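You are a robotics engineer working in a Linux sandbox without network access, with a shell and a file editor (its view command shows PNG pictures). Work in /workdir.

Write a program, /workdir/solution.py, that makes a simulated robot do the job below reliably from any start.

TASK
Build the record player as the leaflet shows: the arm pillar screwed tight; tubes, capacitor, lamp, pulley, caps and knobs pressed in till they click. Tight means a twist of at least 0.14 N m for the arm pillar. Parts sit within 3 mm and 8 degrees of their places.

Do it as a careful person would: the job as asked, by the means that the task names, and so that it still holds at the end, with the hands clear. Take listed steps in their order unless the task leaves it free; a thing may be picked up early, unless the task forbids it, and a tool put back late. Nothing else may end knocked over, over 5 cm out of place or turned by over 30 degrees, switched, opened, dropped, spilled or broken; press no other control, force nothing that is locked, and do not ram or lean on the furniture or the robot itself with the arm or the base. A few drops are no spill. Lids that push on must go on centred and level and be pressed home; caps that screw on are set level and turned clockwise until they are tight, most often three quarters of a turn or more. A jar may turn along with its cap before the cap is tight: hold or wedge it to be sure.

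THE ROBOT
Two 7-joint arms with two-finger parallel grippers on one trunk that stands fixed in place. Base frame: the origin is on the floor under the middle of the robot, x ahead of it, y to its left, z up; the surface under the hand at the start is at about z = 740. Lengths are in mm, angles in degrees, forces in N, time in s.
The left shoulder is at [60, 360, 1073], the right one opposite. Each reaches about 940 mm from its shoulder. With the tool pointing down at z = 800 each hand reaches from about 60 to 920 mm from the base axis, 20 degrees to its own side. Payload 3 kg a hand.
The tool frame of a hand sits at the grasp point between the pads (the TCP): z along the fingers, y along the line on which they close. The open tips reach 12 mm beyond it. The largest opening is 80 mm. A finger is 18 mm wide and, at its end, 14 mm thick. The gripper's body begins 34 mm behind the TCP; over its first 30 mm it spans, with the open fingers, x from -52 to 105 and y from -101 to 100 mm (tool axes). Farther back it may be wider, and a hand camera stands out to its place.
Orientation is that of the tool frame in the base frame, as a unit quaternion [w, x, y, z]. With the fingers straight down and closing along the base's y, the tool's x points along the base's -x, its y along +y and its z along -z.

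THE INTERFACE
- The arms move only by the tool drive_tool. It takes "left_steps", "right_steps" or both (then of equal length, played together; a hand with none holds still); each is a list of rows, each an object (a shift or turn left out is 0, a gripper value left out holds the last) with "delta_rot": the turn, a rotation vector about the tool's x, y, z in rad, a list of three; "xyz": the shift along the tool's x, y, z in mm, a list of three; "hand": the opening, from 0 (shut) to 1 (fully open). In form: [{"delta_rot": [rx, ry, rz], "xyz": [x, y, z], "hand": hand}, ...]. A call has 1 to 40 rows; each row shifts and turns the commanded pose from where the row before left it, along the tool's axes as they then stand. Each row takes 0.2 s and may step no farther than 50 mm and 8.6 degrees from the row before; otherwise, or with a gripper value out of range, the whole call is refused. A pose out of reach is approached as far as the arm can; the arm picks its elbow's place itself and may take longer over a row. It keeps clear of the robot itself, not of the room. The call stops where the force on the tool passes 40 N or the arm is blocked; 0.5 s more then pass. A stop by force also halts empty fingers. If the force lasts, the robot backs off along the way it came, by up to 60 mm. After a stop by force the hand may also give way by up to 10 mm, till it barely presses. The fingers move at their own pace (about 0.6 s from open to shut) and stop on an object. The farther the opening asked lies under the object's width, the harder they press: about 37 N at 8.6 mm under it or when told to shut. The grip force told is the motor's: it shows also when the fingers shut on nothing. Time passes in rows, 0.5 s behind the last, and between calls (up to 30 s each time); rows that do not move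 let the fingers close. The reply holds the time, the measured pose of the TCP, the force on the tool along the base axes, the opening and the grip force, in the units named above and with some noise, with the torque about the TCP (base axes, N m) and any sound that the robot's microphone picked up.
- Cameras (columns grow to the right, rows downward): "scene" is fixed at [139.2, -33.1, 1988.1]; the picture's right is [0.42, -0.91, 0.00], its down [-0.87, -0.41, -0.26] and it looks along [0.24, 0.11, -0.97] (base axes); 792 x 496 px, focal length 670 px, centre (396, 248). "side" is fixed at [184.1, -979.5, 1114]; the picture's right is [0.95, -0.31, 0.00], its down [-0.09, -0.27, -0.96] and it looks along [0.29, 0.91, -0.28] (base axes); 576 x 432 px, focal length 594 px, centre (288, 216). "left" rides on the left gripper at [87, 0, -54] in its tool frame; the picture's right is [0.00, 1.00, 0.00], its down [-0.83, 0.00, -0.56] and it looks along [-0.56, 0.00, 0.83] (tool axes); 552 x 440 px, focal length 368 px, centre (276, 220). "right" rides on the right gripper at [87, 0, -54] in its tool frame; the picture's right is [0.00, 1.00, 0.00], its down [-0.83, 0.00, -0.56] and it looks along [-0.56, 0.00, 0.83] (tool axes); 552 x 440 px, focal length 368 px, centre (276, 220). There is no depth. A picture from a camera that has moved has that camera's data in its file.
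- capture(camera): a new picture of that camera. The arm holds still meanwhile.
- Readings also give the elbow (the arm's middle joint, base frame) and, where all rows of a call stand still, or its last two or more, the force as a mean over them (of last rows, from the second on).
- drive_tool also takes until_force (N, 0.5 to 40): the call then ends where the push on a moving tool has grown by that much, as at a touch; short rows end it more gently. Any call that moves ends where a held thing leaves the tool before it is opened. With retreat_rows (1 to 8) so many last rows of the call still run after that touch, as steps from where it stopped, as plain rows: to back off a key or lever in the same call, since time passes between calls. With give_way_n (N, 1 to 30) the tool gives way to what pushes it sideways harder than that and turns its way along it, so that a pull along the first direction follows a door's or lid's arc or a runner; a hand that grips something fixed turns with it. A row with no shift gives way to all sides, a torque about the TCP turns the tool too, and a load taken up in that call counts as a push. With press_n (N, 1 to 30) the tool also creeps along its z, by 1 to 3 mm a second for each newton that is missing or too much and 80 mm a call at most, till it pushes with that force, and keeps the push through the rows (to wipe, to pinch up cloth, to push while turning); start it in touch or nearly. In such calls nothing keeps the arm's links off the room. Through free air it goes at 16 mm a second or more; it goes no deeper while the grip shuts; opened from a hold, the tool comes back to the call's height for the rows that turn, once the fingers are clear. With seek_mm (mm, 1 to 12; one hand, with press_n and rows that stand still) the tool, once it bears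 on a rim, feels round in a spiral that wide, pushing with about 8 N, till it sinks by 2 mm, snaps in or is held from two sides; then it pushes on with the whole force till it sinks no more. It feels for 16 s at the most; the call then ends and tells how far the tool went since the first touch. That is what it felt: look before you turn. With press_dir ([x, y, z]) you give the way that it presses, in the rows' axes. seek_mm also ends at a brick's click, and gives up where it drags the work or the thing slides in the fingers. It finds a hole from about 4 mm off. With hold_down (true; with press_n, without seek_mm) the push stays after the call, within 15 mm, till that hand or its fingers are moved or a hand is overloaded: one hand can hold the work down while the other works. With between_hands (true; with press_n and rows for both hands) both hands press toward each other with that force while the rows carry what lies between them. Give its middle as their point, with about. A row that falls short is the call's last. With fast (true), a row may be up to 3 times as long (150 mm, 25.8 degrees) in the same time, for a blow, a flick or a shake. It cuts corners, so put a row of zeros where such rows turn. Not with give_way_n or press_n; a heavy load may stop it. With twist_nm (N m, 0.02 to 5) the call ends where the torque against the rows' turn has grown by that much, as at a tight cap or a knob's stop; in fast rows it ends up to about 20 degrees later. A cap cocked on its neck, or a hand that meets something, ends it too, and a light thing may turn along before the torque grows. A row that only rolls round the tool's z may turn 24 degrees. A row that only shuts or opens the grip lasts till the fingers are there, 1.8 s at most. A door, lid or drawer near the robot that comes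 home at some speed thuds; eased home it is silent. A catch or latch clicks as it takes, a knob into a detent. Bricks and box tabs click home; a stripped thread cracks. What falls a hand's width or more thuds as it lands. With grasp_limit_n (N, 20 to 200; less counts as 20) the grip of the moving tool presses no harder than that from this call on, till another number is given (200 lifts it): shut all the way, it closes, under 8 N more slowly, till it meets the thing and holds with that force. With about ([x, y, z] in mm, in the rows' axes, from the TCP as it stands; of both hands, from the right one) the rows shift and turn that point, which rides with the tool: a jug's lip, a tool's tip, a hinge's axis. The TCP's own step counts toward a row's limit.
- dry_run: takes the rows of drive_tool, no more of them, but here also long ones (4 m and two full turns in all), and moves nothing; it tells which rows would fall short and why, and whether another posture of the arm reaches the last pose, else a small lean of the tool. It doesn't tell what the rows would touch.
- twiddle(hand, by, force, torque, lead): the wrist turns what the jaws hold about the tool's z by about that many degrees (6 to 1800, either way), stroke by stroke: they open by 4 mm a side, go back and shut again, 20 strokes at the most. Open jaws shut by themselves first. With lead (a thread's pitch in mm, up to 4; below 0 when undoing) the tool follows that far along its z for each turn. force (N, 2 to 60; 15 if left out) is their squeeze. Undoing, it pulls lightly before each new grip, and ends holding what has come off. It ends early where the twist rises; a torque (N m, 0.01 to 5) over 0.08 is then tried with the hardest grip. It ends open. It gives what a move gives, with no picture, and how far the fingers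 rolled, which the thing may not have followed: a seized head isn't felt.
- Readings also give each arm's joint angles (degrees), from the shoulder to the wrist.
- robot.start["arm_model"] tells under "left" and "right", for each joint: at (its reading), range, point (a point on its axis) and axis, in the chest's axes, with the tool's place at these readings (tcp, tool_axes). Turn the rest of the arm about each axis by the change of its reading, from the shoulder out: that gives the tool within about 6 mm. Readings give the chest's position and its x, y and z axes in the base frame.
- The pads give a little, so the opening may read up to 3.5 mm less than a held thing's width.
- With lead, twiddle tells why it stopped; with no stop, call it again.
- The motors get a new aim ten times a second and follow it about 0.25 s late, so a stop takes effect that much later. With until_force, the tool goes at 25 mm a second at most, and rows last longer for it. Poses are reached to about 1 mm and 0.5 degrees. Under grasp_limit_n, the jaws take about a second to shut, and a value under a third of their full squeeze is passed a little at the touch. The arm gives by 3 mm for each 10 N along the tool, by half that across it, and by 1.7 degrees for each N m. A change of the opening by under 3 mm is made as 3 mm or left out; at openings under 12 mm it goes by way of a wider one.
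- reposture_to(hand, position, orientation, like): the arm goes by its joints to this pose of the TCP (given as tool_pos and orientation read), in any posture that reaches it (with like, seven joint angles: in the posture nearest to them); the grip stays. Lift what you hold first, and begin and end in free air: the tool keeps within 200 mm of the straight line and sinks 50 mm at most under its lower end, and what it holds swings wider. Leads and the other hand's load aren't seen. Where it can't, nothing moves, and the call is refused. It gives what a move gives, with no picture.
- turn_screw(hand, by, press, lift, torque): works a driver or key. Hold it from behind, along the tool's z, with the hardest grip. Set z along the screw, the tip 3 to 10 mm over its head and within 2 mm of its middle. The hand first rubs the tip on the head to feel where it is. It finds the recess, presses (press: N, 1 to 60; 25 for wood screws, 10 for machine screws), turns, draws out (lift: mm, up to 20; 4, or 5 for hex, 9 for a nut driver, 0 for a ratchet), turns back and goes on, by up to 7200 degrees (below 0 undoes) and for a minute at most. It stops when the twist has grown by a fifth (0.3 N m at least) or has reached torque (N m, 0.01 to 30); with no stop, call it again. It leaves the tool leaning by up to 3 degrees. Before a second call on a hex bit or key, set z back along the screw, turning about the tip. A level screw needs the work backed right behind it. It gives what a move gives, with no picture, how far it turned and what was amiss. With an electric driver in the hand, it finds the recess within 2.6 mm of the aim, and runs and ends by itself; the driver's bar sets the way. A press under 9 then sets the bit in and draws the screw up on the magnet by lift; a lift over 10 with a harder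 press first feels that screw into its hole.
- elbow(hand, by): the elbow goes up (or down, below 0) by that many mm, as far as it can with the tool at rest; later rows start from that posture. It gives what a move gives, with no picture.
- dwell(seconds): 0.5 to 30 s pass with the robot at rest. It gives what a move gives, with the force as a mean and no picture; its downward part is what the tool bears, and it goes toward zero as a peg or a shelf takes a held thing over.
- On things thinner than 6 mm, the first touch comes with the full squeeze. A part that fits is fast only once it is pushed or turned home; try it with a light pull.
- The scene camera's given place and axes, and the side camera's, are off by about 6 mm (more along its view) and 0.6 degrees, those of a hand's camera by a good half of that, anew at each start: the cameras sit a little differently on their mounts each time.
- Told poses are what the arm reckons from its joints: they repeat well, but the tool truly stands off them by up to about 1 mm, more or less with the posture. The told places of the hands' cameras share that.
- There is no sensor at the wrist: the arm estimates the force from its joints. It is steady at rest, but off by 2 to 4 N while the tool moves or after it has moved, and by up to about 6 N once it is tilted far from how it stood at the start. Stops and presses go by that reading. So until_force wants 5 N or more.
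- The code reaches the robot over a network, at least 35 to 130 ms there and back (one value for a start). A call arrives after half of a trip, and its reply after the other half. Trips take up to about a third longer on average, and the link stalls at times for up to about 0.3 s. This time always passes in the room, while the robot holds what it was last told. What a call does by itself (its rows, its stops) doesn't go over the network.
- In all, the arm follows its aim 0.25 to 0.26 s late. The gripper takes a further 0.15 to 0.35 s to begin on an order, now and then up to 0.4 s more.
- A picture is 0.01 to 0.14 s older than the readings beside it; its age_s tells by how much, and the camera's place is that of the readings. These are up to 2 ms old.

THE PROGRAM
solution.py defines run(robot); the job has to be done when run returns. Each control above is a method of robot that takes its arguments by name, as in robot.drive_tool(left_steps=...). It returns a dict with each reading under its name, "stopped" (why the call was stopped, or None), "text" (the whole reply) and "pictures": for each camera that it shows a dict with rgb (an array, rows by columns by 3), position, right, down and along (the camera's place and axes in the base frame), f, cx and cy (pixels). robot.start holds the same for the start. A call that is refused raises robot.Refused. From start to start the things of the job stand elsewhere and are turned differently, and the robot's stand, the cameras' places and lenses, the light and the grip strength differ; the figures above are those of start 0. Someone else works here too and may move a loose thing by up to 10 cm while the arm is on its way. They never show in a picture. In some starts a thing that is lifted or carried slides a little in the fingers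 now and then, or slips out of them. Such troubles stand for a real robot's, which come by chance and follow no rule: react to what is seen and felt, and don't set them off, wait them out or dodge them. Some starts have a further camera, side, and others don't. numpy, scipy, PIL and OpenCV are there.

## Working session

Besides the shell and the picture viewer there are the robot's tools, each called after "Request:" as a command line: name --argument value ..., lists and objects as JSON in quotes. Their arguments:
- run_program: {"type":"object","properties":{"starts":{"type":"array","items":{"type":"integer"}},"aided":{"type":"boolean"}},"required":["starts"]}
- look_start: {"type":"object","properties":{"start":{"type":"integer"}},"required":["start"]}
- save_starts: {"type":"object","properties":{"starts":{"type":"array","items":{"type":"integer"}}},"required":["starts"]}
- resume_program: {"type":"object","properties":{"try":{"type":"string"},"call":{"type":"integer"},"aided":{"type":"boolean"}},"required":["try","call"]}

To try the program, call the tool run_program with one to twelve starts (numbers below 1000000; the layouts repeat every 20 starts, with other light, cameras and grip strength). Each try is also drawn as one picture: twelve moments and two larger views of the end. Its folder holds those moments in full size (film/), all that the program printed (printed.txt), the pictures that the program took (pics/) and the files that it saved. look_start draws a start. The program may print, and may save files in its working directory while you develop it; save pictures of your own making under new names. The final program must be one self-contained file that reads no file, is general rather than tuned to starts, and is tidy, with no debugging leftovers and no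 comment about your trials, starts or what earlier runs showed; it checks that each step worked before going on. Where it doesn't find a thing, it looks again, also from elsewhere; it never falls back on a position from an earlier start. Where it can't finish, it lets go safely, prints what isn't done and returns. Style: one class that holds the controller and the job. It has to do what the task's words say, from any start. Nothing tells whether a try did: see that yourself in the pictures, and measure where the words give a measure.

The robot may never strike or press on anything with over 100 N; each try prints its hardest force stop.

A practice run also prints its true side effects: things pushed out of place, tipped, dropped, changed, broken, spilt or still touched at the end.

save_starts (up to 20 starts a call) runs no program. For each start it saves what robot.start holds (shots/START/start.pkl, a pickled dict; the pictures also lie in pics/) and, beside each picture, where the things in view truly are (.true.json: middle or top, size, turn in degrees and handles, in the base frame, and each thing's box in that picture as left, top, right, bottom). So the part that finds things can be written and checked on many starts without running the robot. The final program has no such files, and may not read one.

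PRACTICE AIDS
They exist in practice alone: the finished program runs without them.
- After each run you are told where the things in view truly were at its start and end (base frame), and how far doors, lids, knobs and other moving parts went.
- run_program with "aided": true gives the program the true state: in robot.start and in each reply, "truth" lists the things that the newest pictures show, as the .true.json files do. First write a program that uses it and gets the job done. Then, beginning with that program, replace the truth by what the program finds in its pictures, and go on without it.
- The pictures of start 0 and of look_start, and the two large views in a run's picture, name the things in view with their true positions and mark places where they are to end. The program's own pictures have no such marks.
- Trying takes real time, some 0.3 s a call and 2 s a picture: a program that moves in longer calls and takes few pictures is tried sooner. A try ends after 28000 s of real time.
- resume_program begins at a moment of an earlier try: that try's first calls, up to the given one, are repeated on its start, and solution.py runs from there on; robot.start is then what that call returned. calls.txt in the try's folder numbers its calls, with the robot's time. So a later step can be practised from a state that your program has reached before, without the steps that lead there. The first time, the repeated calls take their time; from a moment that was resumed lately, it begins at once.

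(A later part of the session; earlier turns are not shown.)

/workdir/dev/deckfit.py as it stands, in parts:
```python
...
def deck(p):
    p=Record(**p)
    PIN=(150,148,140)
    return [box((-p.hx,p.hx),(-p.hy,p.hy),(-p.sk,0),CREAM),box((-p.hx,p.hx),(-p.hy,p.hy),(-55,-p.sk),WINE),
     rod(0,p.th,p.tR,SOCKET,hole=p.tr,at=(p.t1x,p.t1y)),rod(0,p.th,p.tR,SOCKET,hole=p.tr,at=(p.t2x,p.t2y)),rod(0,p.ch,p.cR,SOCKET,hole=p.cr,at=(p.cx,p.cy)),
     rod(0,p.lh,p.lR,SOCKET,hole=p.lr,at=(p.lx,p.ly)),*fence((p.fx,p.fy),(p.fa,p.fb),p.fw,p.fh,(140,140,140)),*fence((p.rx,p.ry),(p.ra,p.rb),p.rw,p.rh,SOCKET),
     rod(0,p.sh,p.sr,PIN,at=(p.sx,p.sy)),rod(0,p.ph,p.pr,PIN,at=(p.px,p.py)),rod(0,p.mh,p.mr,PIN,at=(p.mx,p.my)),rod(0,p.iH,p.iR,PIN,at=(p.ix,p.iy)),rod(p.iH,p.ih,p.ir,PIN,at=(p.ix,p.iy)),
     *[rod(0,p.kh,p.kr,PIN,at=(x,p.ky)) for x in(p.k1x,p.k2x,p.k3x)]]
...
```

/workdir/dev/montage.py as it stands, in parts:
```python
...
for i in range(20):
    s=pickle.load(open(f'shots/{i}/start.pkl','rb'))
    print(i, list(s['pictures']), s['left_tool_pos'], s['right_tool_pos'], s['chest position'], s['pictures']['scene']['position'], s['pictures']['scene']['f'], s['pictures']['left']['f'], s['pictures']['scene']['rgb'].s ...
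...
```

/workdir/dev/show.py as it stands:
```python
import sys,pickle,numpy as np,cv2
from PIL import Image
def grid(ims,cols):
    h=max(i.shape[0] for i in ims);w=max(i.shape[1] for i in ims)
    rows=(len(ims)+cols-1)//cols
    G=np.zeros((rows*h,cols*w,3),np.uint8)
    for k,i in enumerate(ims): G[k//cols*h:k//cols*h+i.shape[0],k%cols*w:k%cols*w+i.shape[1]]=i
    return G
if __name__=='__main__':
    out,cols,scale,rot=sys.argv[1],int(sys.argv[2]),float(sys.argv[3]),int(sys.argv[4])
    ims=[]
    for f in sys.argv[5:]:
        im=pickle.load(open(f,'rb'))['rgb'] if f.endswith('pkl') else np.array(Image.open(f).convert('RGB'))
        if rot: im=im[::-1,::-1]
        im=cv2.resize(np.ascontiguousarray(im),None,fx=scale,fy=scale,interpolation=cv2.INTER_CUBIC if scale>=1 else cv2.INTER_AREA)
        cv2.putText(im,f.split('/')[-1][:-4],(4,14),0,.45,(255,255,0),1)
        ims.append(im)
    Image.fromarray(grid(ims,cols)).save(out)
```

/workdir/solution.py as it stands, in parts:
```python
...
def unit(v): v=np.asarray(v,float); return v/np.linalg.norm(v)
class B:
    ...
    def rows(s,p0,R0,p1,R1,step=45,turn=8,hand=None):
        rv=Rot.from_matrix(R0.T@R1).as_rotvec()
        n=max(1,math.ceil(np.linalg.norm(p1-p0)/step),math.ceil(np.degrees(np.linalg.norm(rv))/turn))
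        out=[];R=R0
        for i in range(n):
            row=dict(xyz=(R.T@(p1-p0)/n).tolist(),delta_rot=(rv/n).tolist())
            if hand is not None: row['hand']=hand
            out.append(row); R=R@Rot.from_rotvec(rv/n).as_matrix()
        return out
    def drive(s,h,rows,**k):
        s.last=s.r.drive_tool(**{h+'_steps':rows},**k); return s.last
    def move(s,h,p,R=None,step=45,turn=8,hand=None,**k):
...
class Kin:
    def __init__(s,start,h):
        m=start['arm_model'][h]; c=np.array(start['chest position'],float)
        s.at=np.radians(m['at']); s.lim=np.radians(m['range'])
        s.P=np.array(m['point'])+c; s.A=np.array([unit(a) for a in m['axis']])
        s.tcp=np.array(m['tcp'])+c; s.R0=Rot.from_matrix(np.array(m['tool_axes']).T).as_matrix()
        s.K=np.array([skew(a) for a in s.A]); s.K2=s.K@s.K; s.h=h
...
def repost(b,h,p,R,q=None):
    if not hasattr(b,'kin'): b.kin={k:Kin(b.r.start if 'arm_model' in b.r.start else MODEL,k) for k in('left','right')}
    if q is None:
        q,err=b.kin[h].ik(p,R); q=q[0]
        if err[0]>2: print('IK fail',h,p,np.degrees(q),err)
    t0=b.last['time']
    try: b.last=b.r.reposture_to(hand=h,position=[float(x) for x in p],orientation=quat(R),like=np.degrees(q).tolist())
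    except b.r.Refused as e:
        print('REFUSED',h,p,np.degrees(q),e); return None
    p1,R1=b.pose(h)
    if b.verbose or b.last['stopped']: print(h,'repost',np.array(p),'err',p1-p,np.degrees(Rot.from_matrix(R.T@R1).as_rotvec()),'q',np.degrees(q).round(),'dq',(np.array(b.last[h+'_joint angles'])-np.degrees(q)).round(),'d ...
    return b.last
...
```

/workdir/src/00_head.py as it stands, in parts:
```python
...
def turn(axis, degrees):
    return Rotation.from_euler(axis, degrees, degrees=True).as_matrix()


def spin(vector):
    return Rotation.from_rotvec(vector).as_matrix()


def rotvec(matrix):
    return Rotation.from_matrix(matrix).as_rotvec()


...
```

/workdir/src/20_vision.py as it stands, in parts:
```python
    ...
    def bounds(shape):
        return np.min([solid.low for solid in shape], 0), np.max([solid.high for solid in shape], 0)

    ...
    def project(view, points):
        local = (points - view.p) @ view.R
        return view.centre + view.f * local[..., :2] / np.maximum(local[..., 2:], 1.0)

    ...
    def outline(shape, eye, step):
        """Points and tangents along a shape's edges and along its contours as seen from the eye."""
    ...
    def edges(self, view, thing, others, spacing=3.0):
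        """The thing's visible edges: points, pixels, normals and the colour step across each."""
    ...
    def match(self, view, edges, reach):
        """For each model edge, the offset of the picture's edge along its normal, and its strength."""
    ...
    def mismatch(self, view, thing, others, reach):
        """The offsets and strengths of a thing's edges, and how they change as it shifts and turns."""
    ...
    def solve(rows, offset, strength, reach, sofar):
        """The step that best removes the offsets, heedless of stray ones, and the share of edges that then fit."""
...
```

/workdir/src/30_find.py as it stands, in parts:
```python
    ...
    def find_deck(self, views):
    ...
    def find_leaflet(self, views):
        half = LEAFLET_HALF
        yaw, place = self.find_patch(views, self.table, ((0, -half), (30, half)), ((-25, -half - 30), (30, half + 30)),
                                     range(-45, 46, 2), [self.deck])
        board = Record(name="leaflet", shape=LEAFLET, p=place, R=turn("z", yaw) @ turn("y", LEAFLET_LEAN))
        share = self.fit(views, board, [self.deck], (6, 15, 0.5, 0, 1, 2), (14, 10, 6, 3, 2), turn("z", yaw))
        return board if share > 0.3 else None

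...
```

```bash
cd /workdir && cat > src/12_robot.py <<'EOF'
def finger_shape(opening):
    """Pads, their metal backs and the slanting stems of both fingers, in the tool's frame."""
    shape = []
    for side in (-1, 1):
        def across(inner, outer):
            return sorted((side * (opening / 2 + inner), side * (opening / 2 + outer)))

        shape += [box((-9, 9), across(0, 10), (-6, 12), BLACK), box((-9, 9), across(10, 14.5), (-6, 12), STEEL),
                  box((-9.5, 9.5), across(7, 20), (-14, -6), STEEL), box((-10.5, 10.5), across(12, 26), (-36, -14), STEEL)]
    return shape


# The gripper's body, the box on its back, the camera with its stalk, and the wrist.
HAND = [box((-17.5, 17.5), (-103, 103), (-60, -34), STEEL), box((-31, 31), (-103, 103), (-104, -60), STEEL),
        box((-52, -28), (-17, 17), (-82, -46.5), STEEL), box((88, 101), (-14, 14), (-56, -48), BLACK),
        box((74, 110), (-14, 14), (-81, -58), BLACK), box((30, 76), (-10, 10), (-95, -66), BLACK),
        rod(-175, -104, 46, STEEL), box((-25, 25), (40, 93), (-155, -113), STEEL)]

# Balls round the arm: the joint whose point they hang on, whose axis they lie along, how far, and their radii.
ARM_BALLS = [(6, 6, 90, 52), (6, 6, 125, 52), (4, 5, 0, 62), (4, 5, 55, 58), (4, 5, -55, 58),
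             (4, 4, 90, 85), (4, 4, 180, 80), (4, 4, 270, 72), (3, 3, 0, 100)]

NEAT_POSTURE = np.radians([0, 20, 0, 110, 0, 55, 0])


class Trouble(Exception):
    """A step didn't go as planned."""


class RecordPlayerBuilder:
    def __init__(self, robot):
        self.robot = robot
        self.arms = [self.read_arm("left", 1), self.read_arm("right", -1)]
        self.absorb(robot.start)
        for arm in self.arms:
            p, R = self.camera_pose(robot.start["pictures"][arm.side])
            arm.camera = Record(p=(p - arm.p) @ arm.R, R=arm.R.T @ R, error=np.zeros(6))
            arm.rest = self.postures(arm, np.array([[340.0, 470.0 * arm.sign, 1120.0]]), turn("y", 10)[None] @ TOOL_DOWN)[0][0]
        self.columns = [Record(shape=[rod(-400, 90, 100, STEEL)], p=arm.points[0], R=np.eye(3)) for arm in self.arms]
        self.table = 740.0
        self.deck = self.leaflet = None
        self.surroundings, self.loose, self.built = [], [], []
        self.skins = {}

    def things(self, but=None):
        known = [self.deck, self.leaflet] + self.loose + self.built
        return [thing for thing in known if thing is not None and thing is not but]

EOF
cat > src/40_arms.py <<'EOF'

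    # ------------------------------------------------------------------ the arms' geometry

    def read_arm(self, side, sign):
        model, chest = self.robot.start["arm_model"][side], np.array(self.robot.start["chest position"])
        axes = unit(np.array(model["axis"]))
        tool = Rotation.from_matrix(np.array(model["tool_axes"]).T).as_matrix()
        return Record(side=side, sign=sign, zero=np.radians(model["at"]), limits=np.radians(model["range"]),
                      points=chest + model["point"], axes=axes, tcp=chest + model["tcp"], tool=tool, load=None)

    @staticmethod
    def forward(arm, q):
        """For rows of joint angles: the tool's places and axes, and the joints' points and axes."""
        R, shift = np.tile(np.eye(3), (len(q), 1, 1)), np.zeros((len(q), 3))
        points, axes = [], []
        for point, axis, angle in zip(arm.points, arm.axes, (q - arm.zero).T):
            points.append(R @ point + shift)
            axes.append(R @ axis)
            R = R @ spin(np.outer(angle, axis))
            shift = points[-1] - R @ point
        return R @ arm.tcp + shift, R @ arm.tool, np.stack(points, 1), np.stack(axes, 1)

    def inverse(self, arm, p, R, q, rounds=30):
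        """Joint angles that give the tool's poses, found from q on with its swivel kept, and whether they do."""
        swivel = q[:, 2].copy()
        for left in range(rounds, -1, -1):
            tool_p, tool_R, points, axes = self.forward(arm, q)
            error = np.c_[(p - tool_p) / 300, rotvec(R @ tool_R.swapaxes(1, 2))]
            if left:
                J = np.concatenate([np.cross(axes, tool_p[:, None] - points) / 300, axes], 2).swapaxes(1, 2)
                wish = np.zeros_like(q)
                wish[:, 2] = 0.4 * (swivel - q[:, 2]) * (left > 4)
                rest = error[..., None] - J @ wish[..., None]
                step = wish + (J.swapaxes(1, 2) @ np.linalg.solve(J @ J.swapaxes(1, 2) + 1e-3 * np.eye(6), rest))[..., 0]
                q = np.clip(q + step / np.maximum(1, np.abs(step).max(1, keepdims=True) / 0.4), *arm.limits.T)
        return q, np.linalg.norm(error, axis=1) < 0.003

    def postures(self, arm, p, R):
        """The easiest posture for each of the tool's poses, and what it costs (inf where there is none)."""
        swivels = (0.0, -0.6, 0.6)
        p, R = np.tile(p, (len(swivels), 1)), np.tile(R, (len(swivels), 1, 1))
        q = np.tile(NEAT_POSTURE, (len(p), 1))
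        wrist = p - 200 * R[:, :, 2] - arm.points[0]
        q[:, 0] = np.arctan2(wrist[:, 1], wrist[:, 0]) * arm.axes[0, 2]
        _, tool, _, axes = self.forward(arm, q)
        rest = tool.swapaxes(1, 2) @ R
        roll = np.arctan2(rest[:, 1, 0] - rest[:, 0, 1], rest[:, 0, 0] + rest[:, 1, 1])
        middle = arm.limits[6].mean()
        q[:, 6] = (roll * (axes[0, 6] @ tool[0, :, 2]) - middle + np.pi) % (2 * np.pi) - np.pi + middle
        q[:, 2] = np.repeat(swivels, len(p) // len(swivels))
        q, reached = self.inverse(arm, p, R, q)
        cost = np.where(reached, self.strain(arm, q), np.inf).reshape(len(swivels), -1)
        best, poses = cost.argmin(0), np.arange(cost.shape[1])
        return q.reshape(len(swivels), -1, 7)[best, poses], cost[best, poses]

    @staticmethod
    def strain(arm, q):
        """The cost of postures: joints near their limits, a straight wrist or elbow, a twisted arm."""
        spare = np.degrees(np.minimum(q - arm.limits[:, 0], arm.limits[:, 1] - q))
        spare[:, 3] = np.minimum(spare[:, 3], np.degrees(q[:, 3]) - 24)
        spare[:, 5] = np.minimum(spare[:, 5], np.degrees(q[:, 5]) - 10)
        cost = 2 * np.exp(-spare / 8).sum(1) + 0.5 * q[:, 2] ** 2 + 0.15 * q[:, 4] ** 2 + 0.02 * (q[:, 6] - arm.limits[6].mean()) ** 2
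        return np.where(spare.min(1) > 4, cost, np.inf)

    # ------------------------------------------------------------------ keeping clear

    def distance(self, points, things, most=60.0):
        """The distance of points from the nearest of the things (below 0 inside), up to a limit."""
        flat = points.reshape(-1, 3)
        nearest = np.full(len(flat), most)
        span_low, span_high = flat.min(0) - most, flat.max(0) + most
        for thing in things:
            low, high = self.bounds(thing.shape)
            middle, half = thing.p + thing.R @ (low + high) / 2, np.abs(thing.R) @ (high - low) / 2
            if (middle + half < span_low).any() or (middle - half > span_high).any():
                continue
            near = np.flatnonzero((np.abs(flat - middle) < half + most).all(1))
            x, y, z = ((flat[near] - thing.p) @ thing.R).T
            best = nearest[near]
            for s in thing.shape:
                gaps = [np.maximum(s.low[2] - z, z - s.high[2])]
                if s.round:
                    gaps.append(np.hypot(x - s.at[0], y - s.at[1]) - max(s.r0, s.r1))
                else:
                    gaps += [np.maximum(s.low[0] - x, x - s.high[0]), np.maximum(s.low[1] - y, y - s.high[1])]
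                outside = np.sqrt(sum(np.maximum(gap, 0) ** 2 for gap in gaps))
                best = np.minimum(best, np.where(outside > 0, outside, np.max(gaps, 0)))
            nearest[near] = best
        return nearest.reshape(points.shape[:-1])

    @staticmethod
    def skin(shape, step):
        """Points all over the surface of a shape."""
        points = []
        for s in shape:
            lines = [np.linspace(low, high, math.ceil((high - low) / step) + 1) for low, high in zip(s.low, s.high)]
            grid = np.stack(np.meshgrid(*lines), -1).reshape(-1, 3)
            grid = grid[((grid == s.low) | (grid == s.high)).any(1)]
            if s.round:
                out = grid[:, :2] - s.at
                grid[:, :2] = s.at + unit(out) * np.abs(out).max(1, keepdims=True)
            points.append(grid)
        return np.vstack(points)

    def arm_balls(self, arm, q):
        """The middles (posture, ball, xyz) and the radii of balls that enclose the arm, the hand's last."""
        p, R, points, axes = self.forward(arm, q)
        backward = {4: points[:, 3] - points[:, 4], 6: -R[:, :, 2]}
        for joint, way in backward.items():
            axes[:, joint] *= np.sign((axes[:, joint] * way).sum(1, keepdims=True))
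        middles = [points[:, joint] + along * axes[:, axis] for joint, axis, along, _ in ARM_BALLS]
        return np.stack(middles + [p - 60 * R[:, :, 2]], 1), np.array([ball[3] for ball in ARM_BALLS] + [125.0])

    def arm_gaps(self, arm, q, things, other_q=None):
        """How far the arm's links stay from everything, the other arm included, in each posture."""
        other = self.other(arm)
        middles, radii = self.arm_balls(arm, q)
        links = np.minimum(self.distance(middles[:, :-1], things + self.surroundings, 160.0), middles[:, :-1, 2] - self.table)
        links[:, :3] = np.minimum(links[:, :3], self.distance(middles[:, :3], self.columns, 160.0))
        others, other_radii = self.arm_balls(other, (other.rest if other_q is None else other_q)[None])
        apart = np.linalg.norm(middles[:, :, None] - others[0], axis=3) - other_radii - 30
        return np.minimum((links - radii[:-1]).min(1), (apart.min(2) - radii).min(1))

    def gaps(self, points, p, R, things, most=25.0):
        """How far points of the tool stay from the table and from the things, in each of its poses."""
        placed = p[:, None] + points @ R.swapaxes(1, 2)
        return placed[..., 2].min(1) - self.table, self.distance(placed, things + self.surroundings + self.columns, most).min(1)

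    def other(self, arm):
        return next(other for other in self.arms if other is not arm)

    def path_gaps(self, arm, q):
        """How far the whole arm, with its hand and load, stays from everything in each posture."""
        points = [self.skin(HAND + finger_shape(arm.width), 16.0)]
        if arm.load:
            points.append(self.skin(arm.load.shape, 10.0) @ arm.load.R.T + arm.load.p)
        p, R = self.forward(arm, q)[:2]
        things = self.things()
        return np.min([*self.gaps(np.vstack(points), p, R, things, 60.0), self.arm_gaps(arm, q, things, self.other(arm).q)], 0)

    # ------------------------------------------------------------------ moving

    def absorb(self, reply):
        for arm in self.arms:
            w, x, y, z = reply[f"{arm.side}_orientation"]
            arm.p, arm.R = np.array(reply[f"{arm.side}_tool_pos"], float), Rotation.from_quat([x, y, z, w]).as_matrix()
            arm.q, arm.width = np.radians(reply[f"{arm.side}_joint angles"]), reply[f"{arm.side}_grip_width"]
            arm.force = np.array(reply[f"{arm.side}_contact_force"])
        return reply

    def command(self, control, **arguments):
        try:
            return self.absorb(getattr(self.robot, control)(**arguments))
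        except self.robot.Refused as refusal:
            raise Trouble(f"{control} was refused: {refusal}") from refusal

    def drive(self, arm, rows, **stops):
        return self.command("drive_tool", **{f"{arm.side}_steps": rows}, **stops)

    def pause(self, arm, rows=1):
        return self.drive(arm, [{"xyz": [0, 0, 0]}] * rows)

    def glide(self, arm, p, R=None, step=30.0, **stops):
        """Moves the tool along a straight line; gives the reply."""
        rotation = np.zeros(3) if R is None else rotvec(arm.R.T @ R)
        count = max(1, math.ceil(np.linalg.norm(p - arm.p) / step), math.ceil(np.degrees(np.linalg.norm(rotation)) / 6))
        count = min(count, 40)
        rows = [{"xyz": ((p - arm.p) / count @ arm.R @ spin(rotation * row / count)).tolist(),
                 "delta_rot": (rotation / count).tolist()} for row in range(count)]
        return self.drive(arm, rows, **stops)

    def move(self, arm, p, R=None, **stops):
        """Moves the tool straight through free air."""
        if self.glide(arm, p, R, **stops)["stopped"]:
            raise Trouble("the hand met something on its way")

    def aim(self, arm, p, R, **stops):
        """Brings the tool to a pose as exactly as it goes."""
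        for attempt in range(4):
            if np.linalg.norm(p - arm.p) < 0.25 and np.degrees(np.linalg.norm(rotvec(arm.R.T @ R))) < 0.25:
                break
            self.move(arm, p, R, **({} if attempt else stops))
            self.pause(arm, 2)

    def set_opening(self, arm, opening, **limits):
        self.drive(arm, [{"hand": float(np.clip(opening / 80, 0, 1))}], **limits)

    def raised(self, arm, q, height):
        """The posture in which the tool stands higher up, drawn in as far as it has to be."""
        p, R = self.forward(arm, q[None])[:2]
        inward = unit((arm.points[0] - p[0]) * [1, 1, 0])
        targets = np.r_[p[0, :2], max(p[0, 2], height)] + np.outer([0, 40, 90], inward)
        found, reached = self.inverse(arm, targets, np.tile(R, (3, 1, 1)), np.tile(q, (3, 1)))
        return found[reached][0] if reached.any() else q

    def travel(self, arm, goal):
        """Brings the arm into a posture by the first route that keeps well clear of everything."""
        other = self.other(arm)
        if goal is not arm.rest and np.abs(other.q - other.rest).max() > 0.1:
            self.travel(other, other.rest)
        best_margin, best = -np.inf, None
        for route in self.routes(arm, arm.q, goal):
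            legs = [np.linspace(a, b, 2 + int(np.abs(b - a).max() / 0.05)) for a, b in zip(route, route[1:])]
            path = np.vstack(legs)
            gaps, p = self.path_gaps(arm, path), self.forward(arm, path)[0]
            near_ends = [gaps[end] - 3 + 0.1 * np.linalg.norm(p - p[end], axis=1) for end in (0, -1)]
            margin = (gaps - np.minimum(np.min(near_ends, 0), 45.0)).min()
            if margin > best_margin:
                best_margin, best, least = margin, route, gaps.min()
            if margin > 0:
                break
        if best_margin < 0 and least < 10:
            raise Trouble("there is no clear way for the arm")
        for a, b in zip(best, best[1:]):
            for q in np.linspace(a, b, 2 + int(np.abs(b - a).max() / 1.2))[1:]:
                self.reposture(arm, q)

    def routes(self, arm, start, goal):
        yield [start, goal]
        for height in self.table + np.array([230.0, 340.0]):
            up, over = self.raised(arm, start, height), self.raised(arm, goal, height)
            yield from ([start, up, goal], [start, over, goal], [start, up, over, goal])
        for roll in (up[6], over[6]):
            yield [start, up, np.r_[arm.rest[:6], roll], over, goal]

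    def reposture(self, arm, q):
        if np.abs(q - arm.q).max() > 0.01:
            p, R = self.forward(arm, q[None])[:2]
            x, y, z, w = Rotation.from_matrix(R[0]).as_quat().tolist()
            reply = self.command("reposture_to", hand=arm.side, position=p[0].tolist(), orientation=[w, x, y, z],
                                 like=np.degrees(q).tolist())
            if reply["stopped"]:
                raise Trouble(f"the arm was stopped on its way: {reply['stopped']}")

    def park(self):
        for arm in sorted(self.arms, key=lambda arm: -arm.sign * arm.p[1]):
            self.travel(arm, arm.rest)
EOF
cat > src/45_look.py <<'EOF'

    # ------------------------------------------------------------------ looking

    @staticmethod
    def camera_pose(picture):
        axes = np.array([picture["right"], picture["down"], picture["along"]]).T
        return np.array(picture["position"], float), Rotation.from_matrix(axes).as_matrix()

    def look(self, arm):
        """Takes a picture with the arm's camera."""
        picture = self.robot.capture(camera=arm.side)["pictures"][arm.side]
        self.keep(arm, picture)  #D
        return self.view_of(arm, picture)

    def view_of(self, arm, picture):
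        rgb = picture["rgb"].astype(np.float32)
        p, R = self.camera_pose(picture)
        tool = R @ arm.camera.R.T
        view = Record(arm=arm, rgb=rgb, log=np.log(rgb + 8), smooth=cv2.GaussianBlur(rgb, (0, 0), 1.5) + 8,
                      f=picture["f"], centre=np.array([picture["cx"], picture["cy"]]) - 0.5, told_p=p, told_R=R,
                      fingers=Record(shape=finger_shape(arm.width), p=p - tool @ arm.camera.p, R=tool))
        self.correct(view)
        return view

    @staticmethod
    def correct(view):
        """Puts the camera where it truly sits on its mount."""
        error = view.arm.camera.error
        view.p, view.R = view.told_p + view.told_R @ error[:3], view.told_R @ spin(error[3:])

    def look_from(self, arm, q):
        self.travel(arm, q)
        self.pause(arm, 2)
        return self.look(arm)

    def survey(self):
        """Pictures of the whole table from high above."""
        views = []
        for arm in self.arms:
            for x, y, tilt, yaw in ((420, 470, 32, 0), (570, 470, 12, 0), (540, 150, 12, -15), (420, 150, 32, -15)):
                R = turn("z", yaw * arm.sign) @ turn("y", tilt) @ TOOL_DOWN
                p = np.array([x, y * arm.sign, self.table + 410]) - R @ arm.camera.p
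                views.append(self.look_from(arm, self.postures(arm, p[None], R[None])[0][0]))
        return views

    def look_at(self, target, distance, yaw=None, slant=0.0, arms=None):
        """A picture of a point from the nearest clear pose to the wished one, or None.

        yaw is the heading of the camera's view, slant how far it looks ahead instead of straight down.
        """
        grid = np.stack(np.meshgrid(np.arange(-180, 180, 20.0), [-10, 0, 12, 24, 34], [1, 1.3]), -1).reshape(-1, 3)
        R = turn("z", grid[:, :1]) @ turn("y", 34 - grid[:, 1:2]) @ TOOL_DOWN
        wish = np.abs(grid[:, 1] - slant) / 20 + 3 * (grid[:, 2] - 1)
        if yaw is not None:
            wish += np.abs((grid[:, 0] - yaw + 180) % 360 - 180) / 25
        found = []
        for arm in arms or self.arms:
            p = target - R @ arm.camera.p - distance * grid[:, 2:] * (R @ arm.camera.R[:, 2])
            q, cost = self.postures(arm, p, R)
            cost += wish + np.linalg.norm(p - arm.p, axis=1) / 2000
            found += [(cost[k], arm, q[k]) for k in np.flatnonzero(np.isfinite(cost))]
        for _, arm, q in sorted(found, key=lambda item: item[0]):
            eye = self.forward(arm, q[None])[0] + self.forward(arm, q[None])[1] @ arm.camera.p
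            sight = np.linspace(eye[0], target, 20)[:-2]
            if self.path_gaps(arm, q[None], self.other(arm).rest)[0] > 25 and self.distance(sight, self.things()[:2]).min() > 5:
                return self.look_from(arm, q)
        return None

    def calibrate(self):
        """Finds how both cameras truly sit, and with that the chassis, from views of it all round."""
        views = []
        for arm in self.arms:
            for yaw, slant, distance in ((0, 0, 270), (80, 34, 250), (-80, 34, 250), (-130 * arm.sign, 0, 230), (0, 34, 220)):
                view = self.look_at(self.deck.p + self.deck.R @ [20, 20 * arm.sign, 0], distance, yaw, slant, [arm])
                views += [view] if view else []
        self.adjust_cameras(views)
        return views

    def adjust_cameras(self, views):
        scale = np.r_[np.tile(np.r_[0.5, 0.5, 0.5, np.radians([0.05, 0.05, 0.05])], 2), 3, 3, 1, 0, 0, np.radians(1)]
        total = np.zeros(len(scale))
        for reach in (10, 7, 5, 3, 2, 1.5, 1.5):
            rows, offsets, strengths = [], [], []
            for view in views:
                offset, strength, push, points = self.mismatch(view, self.deck, [view.fingers], reach)
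                row, first = np.zeros((len(offset), len(scale))), 6 * self.arms.index(view.arm)
                row[:, first:first + 6] = -np.c_[push @ view.R, np.cross(points - view.p, push) @ view.R]
                row[:, 12:] = np.c_[push, np.cross(points - self.deck.p, push)]
                rows.append(row * scale)
                offsets.append(offset)
                strengths.append(strength)
            step, share = self.solve(np.vstack(rows), np.concatenate(offsets), np.concatenate(strengths), reach, total)
            total += step
            step *= scale
            for number, arm in enumerate(self.arms):
                arm.camera.error += step[6 * number:6 * number + 6]
            self.deck.p, self.deck.R = self.deck.p + step[12:15], spin(step[15:]) @ self.deck.R
            for view in views:
                self.correct(view)
        self.table = self.deck.p[2] - DECK_HEIGHT
        return share
EOF
python3 - <<'EOF'
s=open('/workdir/src/40_arms.py').read()
s=s.replace('def path_gaps(self, arm, q):','def path_gaps(self, arm, q, other_q):').replace('self.arm_gaps(arm, q, things, self.other(arm).q)], 0)','self.arm_gaps(arm, q, things, other_q)], 0)').replace('self.path_gaps(arm, path), self','self.path_gaps(arm, path, other.q), self')
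open('/workdir/src/40_arms.py','w').write(s)
s=open('/workdir/src/45_look.py').read()
s=s.replace('6 * self.arms.index(view.arm)','3 * (1 - view.arm.sign)')
open('/workdir/src/45_look.py','w').write(s)
EOF
cat > dev/hooks.py <<'EOF'

    def keep(self, arm, picture, tag=''):
        import pickle, inspect
        self.n_shots = getattr(self, 'n_shots', 0) + 1
        names = [f.function for f in inspect.stack()[2:6]]
        tag = tag or '_'.join([n for n in names if n not in ('look_from', 'look', '<listcomp>')][:2])
        pack = lambda t: t and dict(name=t.name, p=t.p.copy(), R=t.R.copy())
        d = dict(picture, cam=arm.side, width=arm.width, camera=dict(vars(arm.camera)), tool=(arm.p, arm.R), q=arm.q, table=self.table,
                 load=pack(arm.load), things=[pack(t) for t in self.things()], tag=tag)
        d['camera']['error'] = arm.camera.error.copy()
        pickle.dump(d, open(f'shot_{self.n_shots:03d}_{tag}.pkl', 'wb'))
        if self.n_shots == 1:
            pickle.dump({k: v for k, v in self.robot.start.items()}, open('start.pkl', 'wb'))

    def log(self, *a):
        np.set_printoptions(precision=2, suppress=True, linewidth=200)
        print(f'[{getattr(self, "n_shots", 0)}]', *[round(float(x), 2) if isinstance(x, (float, np.floating)) else x for x in a], flush=True)
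EOF
cat > dev/build.py <<'EOF'
"""build.py [final | EXPERIMENT.py]: writes solution.py"""
import sys,glob,re
def source(mode=None):
    fs=sorted(glob.glob('/workdir/src/*.py'))
    body=''.join(open(f).read() for f in fs if not f.endswith('99_run.py'))
    tail=''.join(open(f).read() for f in fs if f.endswith('99_run.py'))
    if mode=='final':
        return ''.join(l for l in (body+tail).splitlines(True) if not l.rstrip().endswith('#D'))
    return body+open('/workdir/dev/hooks.py').read()+(tail if not mode else '\n\n'+open(mode).read())
if __name__=='__main__':
    s=source(sys.argv[1] if len(sys.argv)>1 else None); compile(s,'solution.py','exec'); open('/workdir/solution.py','w').write(s); print(len(s.splitlines()),'lines')
EOF
cat > dev/e5.py <<'EOF'
def run(robot):
    import time,pickle
    t=time.time()
    b=RecordPlayerBuilder(robot)
    b.park()
    views=b.survey()
    b.deck=b.find_deck(views); b.leaflet=b.find_leaflet(views)
    cal=b.calibrate()
    for v in views: b.correct(v)
    b.log('deck',b.deck.p,np.degrees(rotvec(b.deck.R))[2],len(cal),[np.r_[a.camera.error[:3],np.degrees(a.camera.error[3:])] for a in b.arms],round(time.time()-t))
    for arm in b.arms:
        b.look_at(b.deck.p+[-40,60,0],200,0,10,[arm])
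        for w in (50,25):
            b.set_opening(arm,w); b.pause(arm,2); b.look(arm)
    pickle.dump(robot.capture(camera='scene').get('truth'),open('truth.pkl','wb'))
EOF
python3 dev/build.py dev/e5.py
```

```text
940 lines
```

Request:
run_program --starts '[0]' --aided true

```text
start 0: the program ran to its end; ended at 112 s after 92 calls; force stops 0; side effects: none; picture: runs/007_start0/film.png
truly, at the start (base frame, mm): idler wheel middle [317.0, 572.0, 745.0], turned -54.0 degrees; platter bearing middle [353.0, 457.0, 750.0], turned -75.0 degrees; platter middle [630.0, 482.0, 760.0], turned 54.0 degrees; output transformer middle [434.0, -296.0, 760.0], turned 157.0 degrees; arm rest middle [645.0, -321.0, 762.0], turned -128.0 degrees; tone arm middle [575.0, -212.0, 753.0], turned -92.0 degrees; counterweight middle [624.0, -410.0, 747.0], turned 156.0 degrees; motor pulley middle [357.0, 310.0, 749.0], turned 47.0 degrees; spindle cap middle [409.0, 346.0, 748.0], turned 93.0 degrees; amplifier tube middle [408.0, 563.0, 755.0], turned 145.0 degrees; amplifier tube middle [306.0, 213.0, 755.0], turned -56.0 degrees; capacitor middle [367.0, -182.0, 756.0], turned 159.0 degrees; pilot lamp middle [428.0, -117.0, 749.0], turned 23.0 degrees; arm pillar middle [486.0, -425.0, 753.0], turned -137.0 degrees; pivot cap middle [533.0, -321.0, 748.0], turned 133.0 degrees; control knob middle [351.0, -123.0, 749.0], turned -47.0 degrees
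truly, at the end (base frame, mm): idler wheel middle [317.0, 572.0, 745.0], turned -54.0 degrees; platter bearing middle [353.0, 457.0, 750.0], turned -75.0 degrees; platter middle [630.0, 482.0, 760.0], turned 54.0 degrees; output transformer middle [434.0, -296.0, 760.0], turned 157.0 degrees; arm rest middle [645.0, -321.0, 762.0], turned -128.0 degrees; tone arm middle [575.0, -212.0, 753.0], turned -92.0 degrees; counterweight middle [624.0, -410.0, 747.0], turned 156.0 degrees; motor pulley middle [357.0, 310.0, 749.0], turned 47.0 degrees; spindle cap middle [409.0, 346.0, 748.0], turned 93.0 degrees; amplifier tube middle [408.0, 563.0, 755.0], turned 145.0 degrees; amplifier tube middle [306.0, 213.0, 755.0], turned -56.0 degrees; capacitor middle [367.0, -182.0, 756.0], turned 159.0 degrees; pilot lamp middle [428.0, -117.0, 749.0], turned 23.0 degrees; arm pillar middle [486.0, -425.0, 753.0], turned -137.0 degrees; pivot cap middle [533.0, -321.0, 748.0], turned 133.0 degrees; control knob middle [351.0, -123.0, 749.0], turned -47.0 degrees
[18] deck [475.66  99.79 802.82] 0.03 10 [array([ 0.93,  2.31,  3.94, -0.2 ,  0.  ,  0.45]), array([-2.15,  3.8 , -0.16, -0.22,  0.02,  0.07])] 62
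```

```bash
cd /workdir && cat > dev/vis.py <<'EOF'
import sys,glob,pickle,copy,time,os
os.environ['OMP_NUM_THREADS']='1'; os.environ['OPENBLAS_NUM_THREADS']='1'
sys.path.insert(0,'/workdir/dev')
from PIL import Image
from show import grid
import build
_s=build.source(); exec(compile(_s,'/workdir/dev/_all.py','exec')); open('/workdir/dev/_all.py','w').write(_s)
np.set_printoptions(precision=2,suppress=True,linewidth=170)
TN={'output transformer':'transformer','platter bearing':'bearing','motor pulley':'pulley','amplifier tube':'tube','pilot lamp':'lamp'}
def shape_of(n): return DECK if n=='chassis' else LEAFLET if n=='leaflet' else KINDS[n].shape
def unpack(t): return t and Record(name=t['name'],p=t['p'].copy(),R=t['R'].copy(),shape=shape_of(t['name']))
def builder(run):
    f=run+'/start.pkl' if os.path.exists(run+'/start.pkl') else run
    return RecordPlayerBuilder(Record(start=pickle.load(open(f,'rb')),Refused=KeyError))
def load(b,run,nums=None,state=False):
    out=[]
    for f in sorted(glob.glob(run+'/shot_*.pkl')):
        n=int(os.path.basename(f).split('_')[1])
        if nums is not None and n not in nums: continue
        d=pickle.load(open(f,'rb')); arm=b.arms[d['cam']=='right']; arm.width=d['width']
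        if state:
            arm.camera.error=d['camera']['error']; b.table=d['table']; T=[unpack(t) for t in d['things']]
            b.deck=([t for t in T if t.name=='chassis']+[None])[0]; b.leaflet=([t for t in T if t.name=='leaflet']+[None])[0]
            b.loose=[t for t in T if t.name in KINDS]; arm.load=unpack(d['load']); arm.p,arm.R=d['tool']; arm.q=d['q']
        w=b.view_of(arm,d); w.tag=d['tag']; w.n=n; w.d=d; out.append(w)
    return out
def draw(b,w,things,others=[],s=2,crop=None,gamma=1):
    im=cv2.resize((255*(w.rgb/255)**gamma).astype('u1'),None,fx=s,fy=s,interpolation=cv2.INTER_CUBIC)
    allp=[]
    for t in things:
        e=b.edges(w,t,[o for o in things+others+[w.fingers] if o is not t])
        if not len(e.pixels): continue
        off,st=b.match(w,e,2); allp.append(e.pixels)
        for p,o,k in zip(e.pixels,off,st):
            cv2.circle(im,tuple(np.round(((p+.5)*s-.5)*16).astype(int)),14,(0,255,0) if abs(o)<1 and k>.08 else (255,0,0),-1,cv2.LINE_AA,4)
    if crop and allp:
        c=(np.vstack(allp).min(0)+np.vstack(allp).max(0))/2*s
        im=cv2.getRectSubPix(im,(crop,crop),(float(round(c[0])),float(round(c[1]))))
    return im
def save(ims,cols,name='a'): Image.fromarray(grid(ims,cols)).save(f'/workdir/view/{name}.png')
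def adjust(b,x,prior,model,n_views,reaches=(4,3,2,2,1.5),verbose=True):
    """model(x,k)->(view,thing,others); x refined by edge matches"""
    x=np.array(x,float); x0=x.copy(); prior=np.array(prior,float)
    for reach in reaches:
        Js,rs,ws=[],[],[]
        for k in range(n_views):
            w,t,o=model(x,k); e=b.edges(w,t,o)
            if not len(e.pixels): continue
            off,st=b.match(w,e,reach)
            eye=(w.p-t.p)@t.R; lo,hi=b.bounds(t.shape); step=3*np.linalg.norm(eye-(lo+hi)/2)/w.f
            n0=len(b.outline(t.shape,eye,step)[0])
            J=np.zeros((len(off),len(x)))
            for i in np.flatnonzero(prior>0):
                for h in(1e-4,-1e-4):
                    y=x.copy(); y[i]+=h; w2,t2,_=model(y,k)
                    if t2.shape is t.shape and (t2.p==t.p).all() and (t2.R==t.R).all() and (w2.p==w.p).all() and (w2.R==w.R).all(): break
                    L=b.outline(t2.shape,(w2.p-t2.p)@t2.R,step)[0]
                    if len(L)==n0:
                        J[:,i]=((b.project(w2,L[e.index]@t2.R.T+t2.p)-e.pixels)*e.normals).sum(1)/h; break
            Js.append(J*prior); rs.append(off); ws.append(np.clip((st-.05)/.25,0,1))
        J=np.vstack(Js); r=np.concatenate(rs); tr=np.concatenate(ws); d=np.zeros(len(x)); tot=np.where(prior>0,(x-x0)/np.maximum(prior,1e-9),0)
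        for width in reach*np.array([1,.6,.4,.3,.3]):
            wt=tr/(1+((r-J@d)/width)**2)**2
            H=J.T@(J*wt[:,None])+np.eye(len(x)); d=np.linalg.solve(H,J.T@(wt*r)-tot)
        x+=d*prior
        res=r-J@d
    if verbose: print('n',len(r),'rms',np.sqrt((wt*res**2).sum()/wt.sum()),'inl',np.mean((np.abs(res)<1)&(tr>0)))
    return x,np.sqrt(np.diag(np.linalg.inv(H)))*prior
EOF
cat > /tmp/t.py <<'EOF'
from vis import *
r='runs/007_start0'; b=builder(r); F=load(b,r,range(19,25),True); W=load(b,r,range(9,19))
save([draw(b,w,[b.deck],s=.7) for w in W],5)
ims=[draw(b,w,[w.fingers],s=3,gamma=.5)[900:,:] for w in F[:3]]
Image.fromarray(np.vstack(ims)).save('view/b.png')
for w in W:
    d=Record(**vars(b.deck)); sh=b.fit([w],d,[],(2,2,2,0,0,1),(2,1.5)); print(w.arm.side,np.degrees(w.d['q']).round(),d.p-b.deck.p,round(sh,2))
EOF
PYTHONPATH=dev python3 /tmp/t.py
```

```text
Traceback (most recent call last):
  File "/tmp/t.py", line 1, in <module>
    from vis import *
  File "/workdir/dev/vis.py", line 5, in <module>
    from show import grid
  File "/workdir/dev/show.py", line 1, in <module>
    import sys,pickle,numpy as np,cv2
ModuleNotFoundError: No module named 'cv2'
```

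View /workdir/view/a.png

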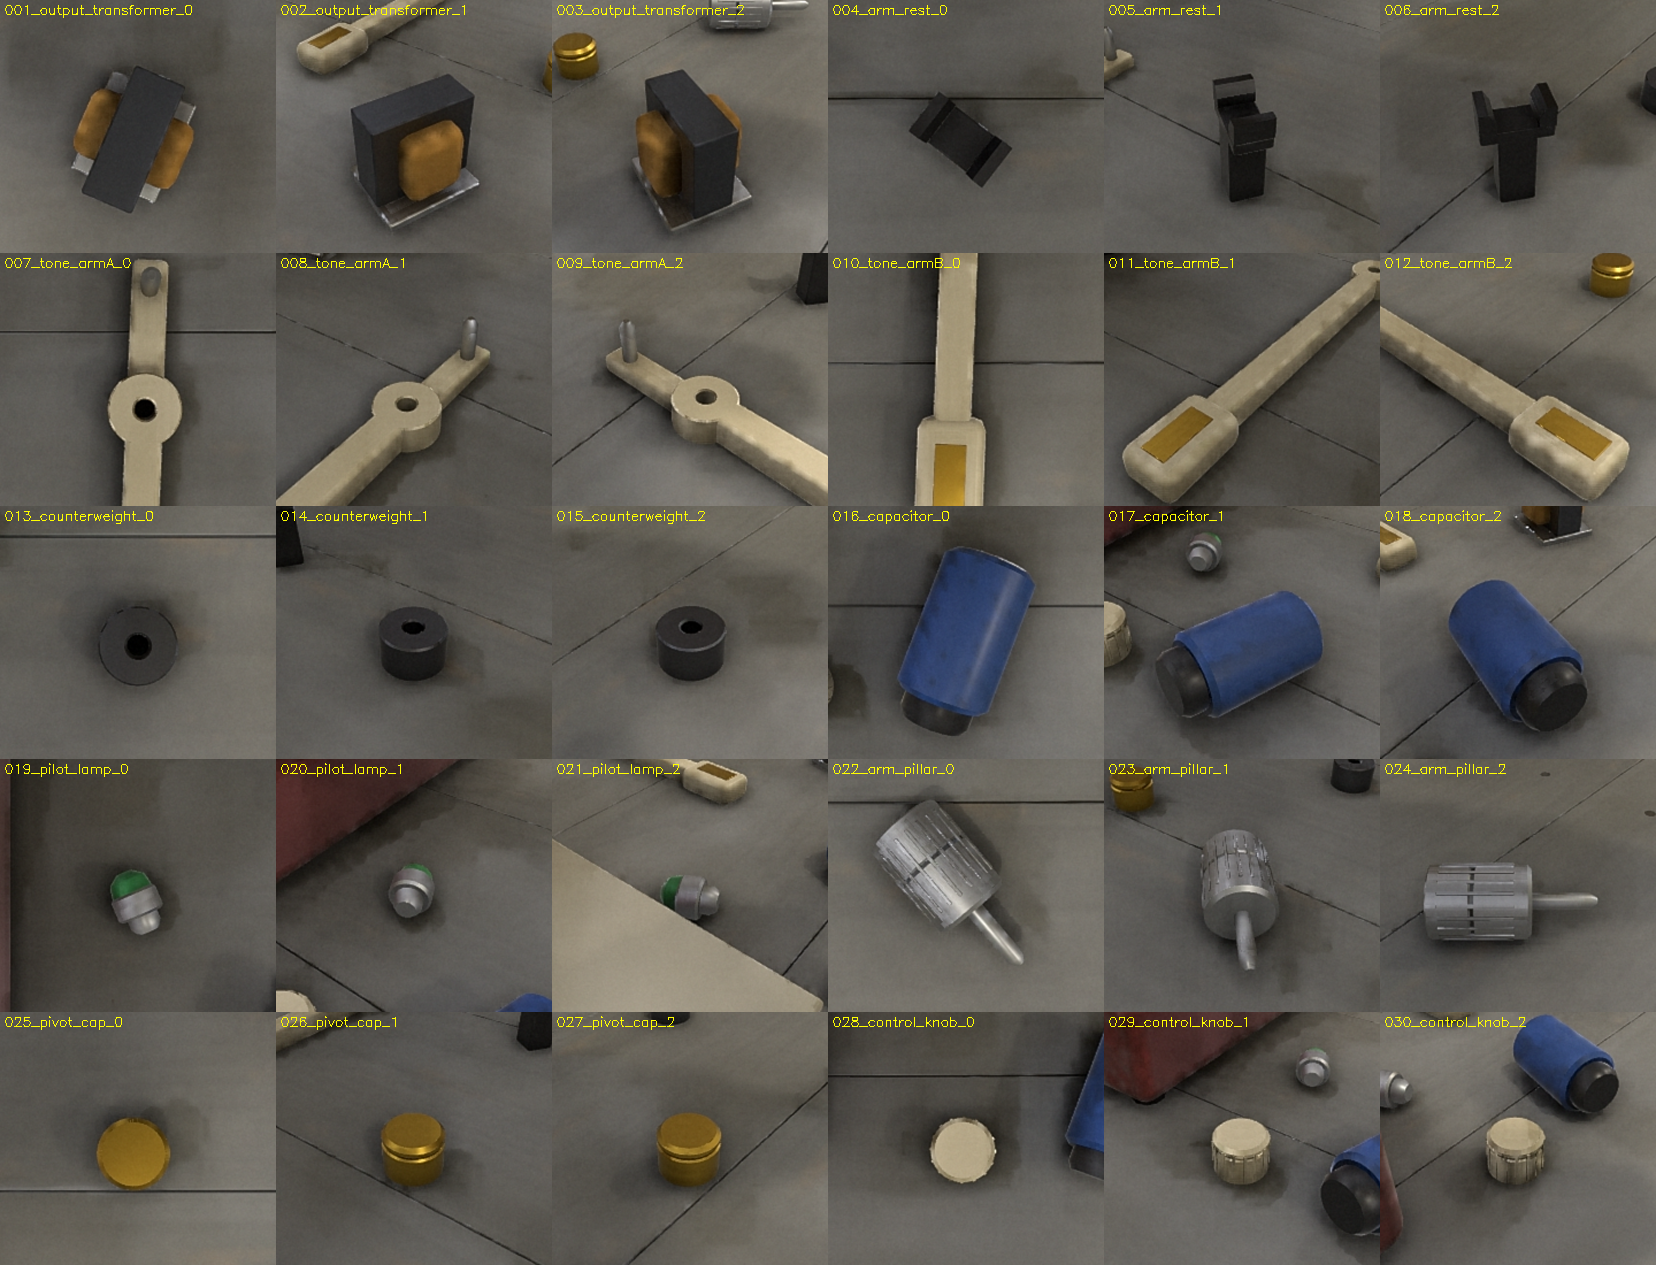

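View /workdir/view/b.png

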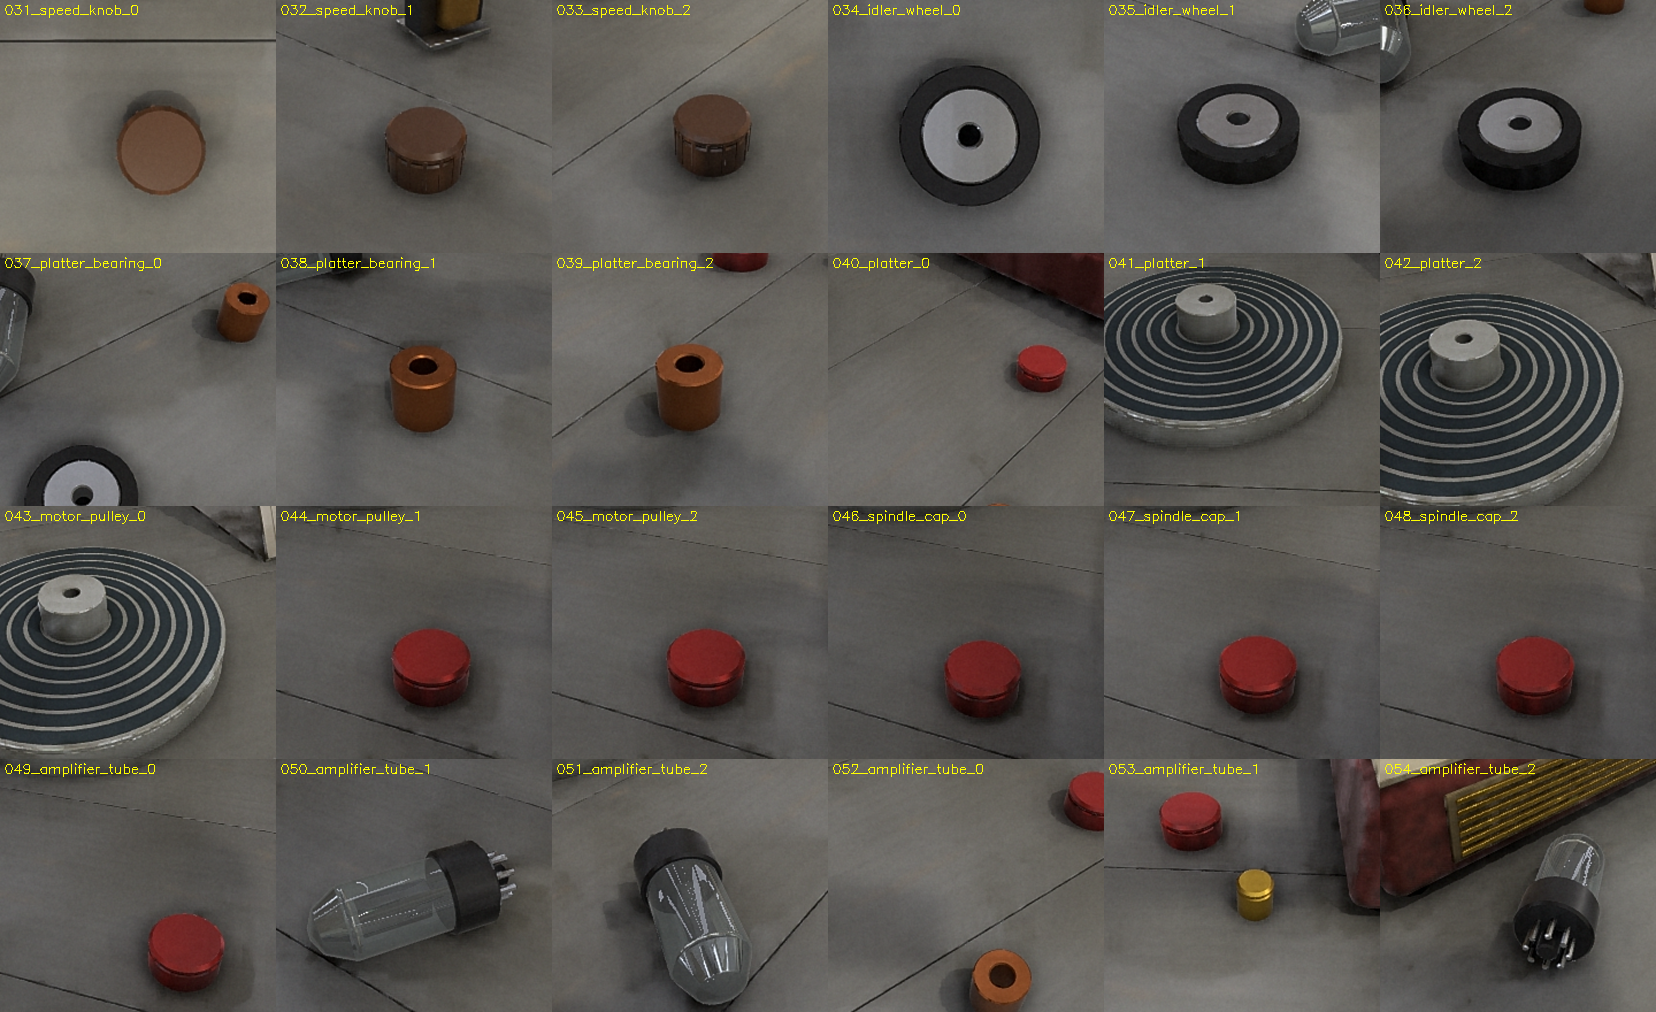

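```bash
cd /workdir && cp /tmp/t.py dev/t.py && python3 dev/t.py
```

```text
left [ 21.  21.   1. 101.  12.  90.  19.] [0.35 0.13 0.22] 0.92
left [ 30.  -0.  -0. 137.  14.  41. 100.] [ 0.21  0.01 -0.1 ] 0.9
left [ 29.  -5.  -5. 143.  -1.  42. -56.] [-0.03  0.01 -0.18] 0.9
left [ 38.   7.   5. 131. -40.  59. -50.] [0.12 0.2  0.14] 0.83
left [ 31.  -2.   0. 144.  -0.  39.  32.] [-0.21  0.12  0.07] 0.82
right [36. 41.  1. 71. 19. 96. 34.] [-0.53 -0.15 -0.55] 0.91
right [ 41.  12.   1. 121.  -1.  48. -37.] [-0.06  2.18 -0.06] 0.89
right [ 79.  24. -31. 107.  16.  53. 100.] [-1.7  -0.79 -0.28] 0.83
right [ 58.  31.  -1.  94. -31.  74. -49.] [-0.44  1.79 -0.37] 0.76
right [ 48.  17.  -0. 118.  -0.  46.  48.] [-0.16 -0.07  0.1 ] 0.82
```

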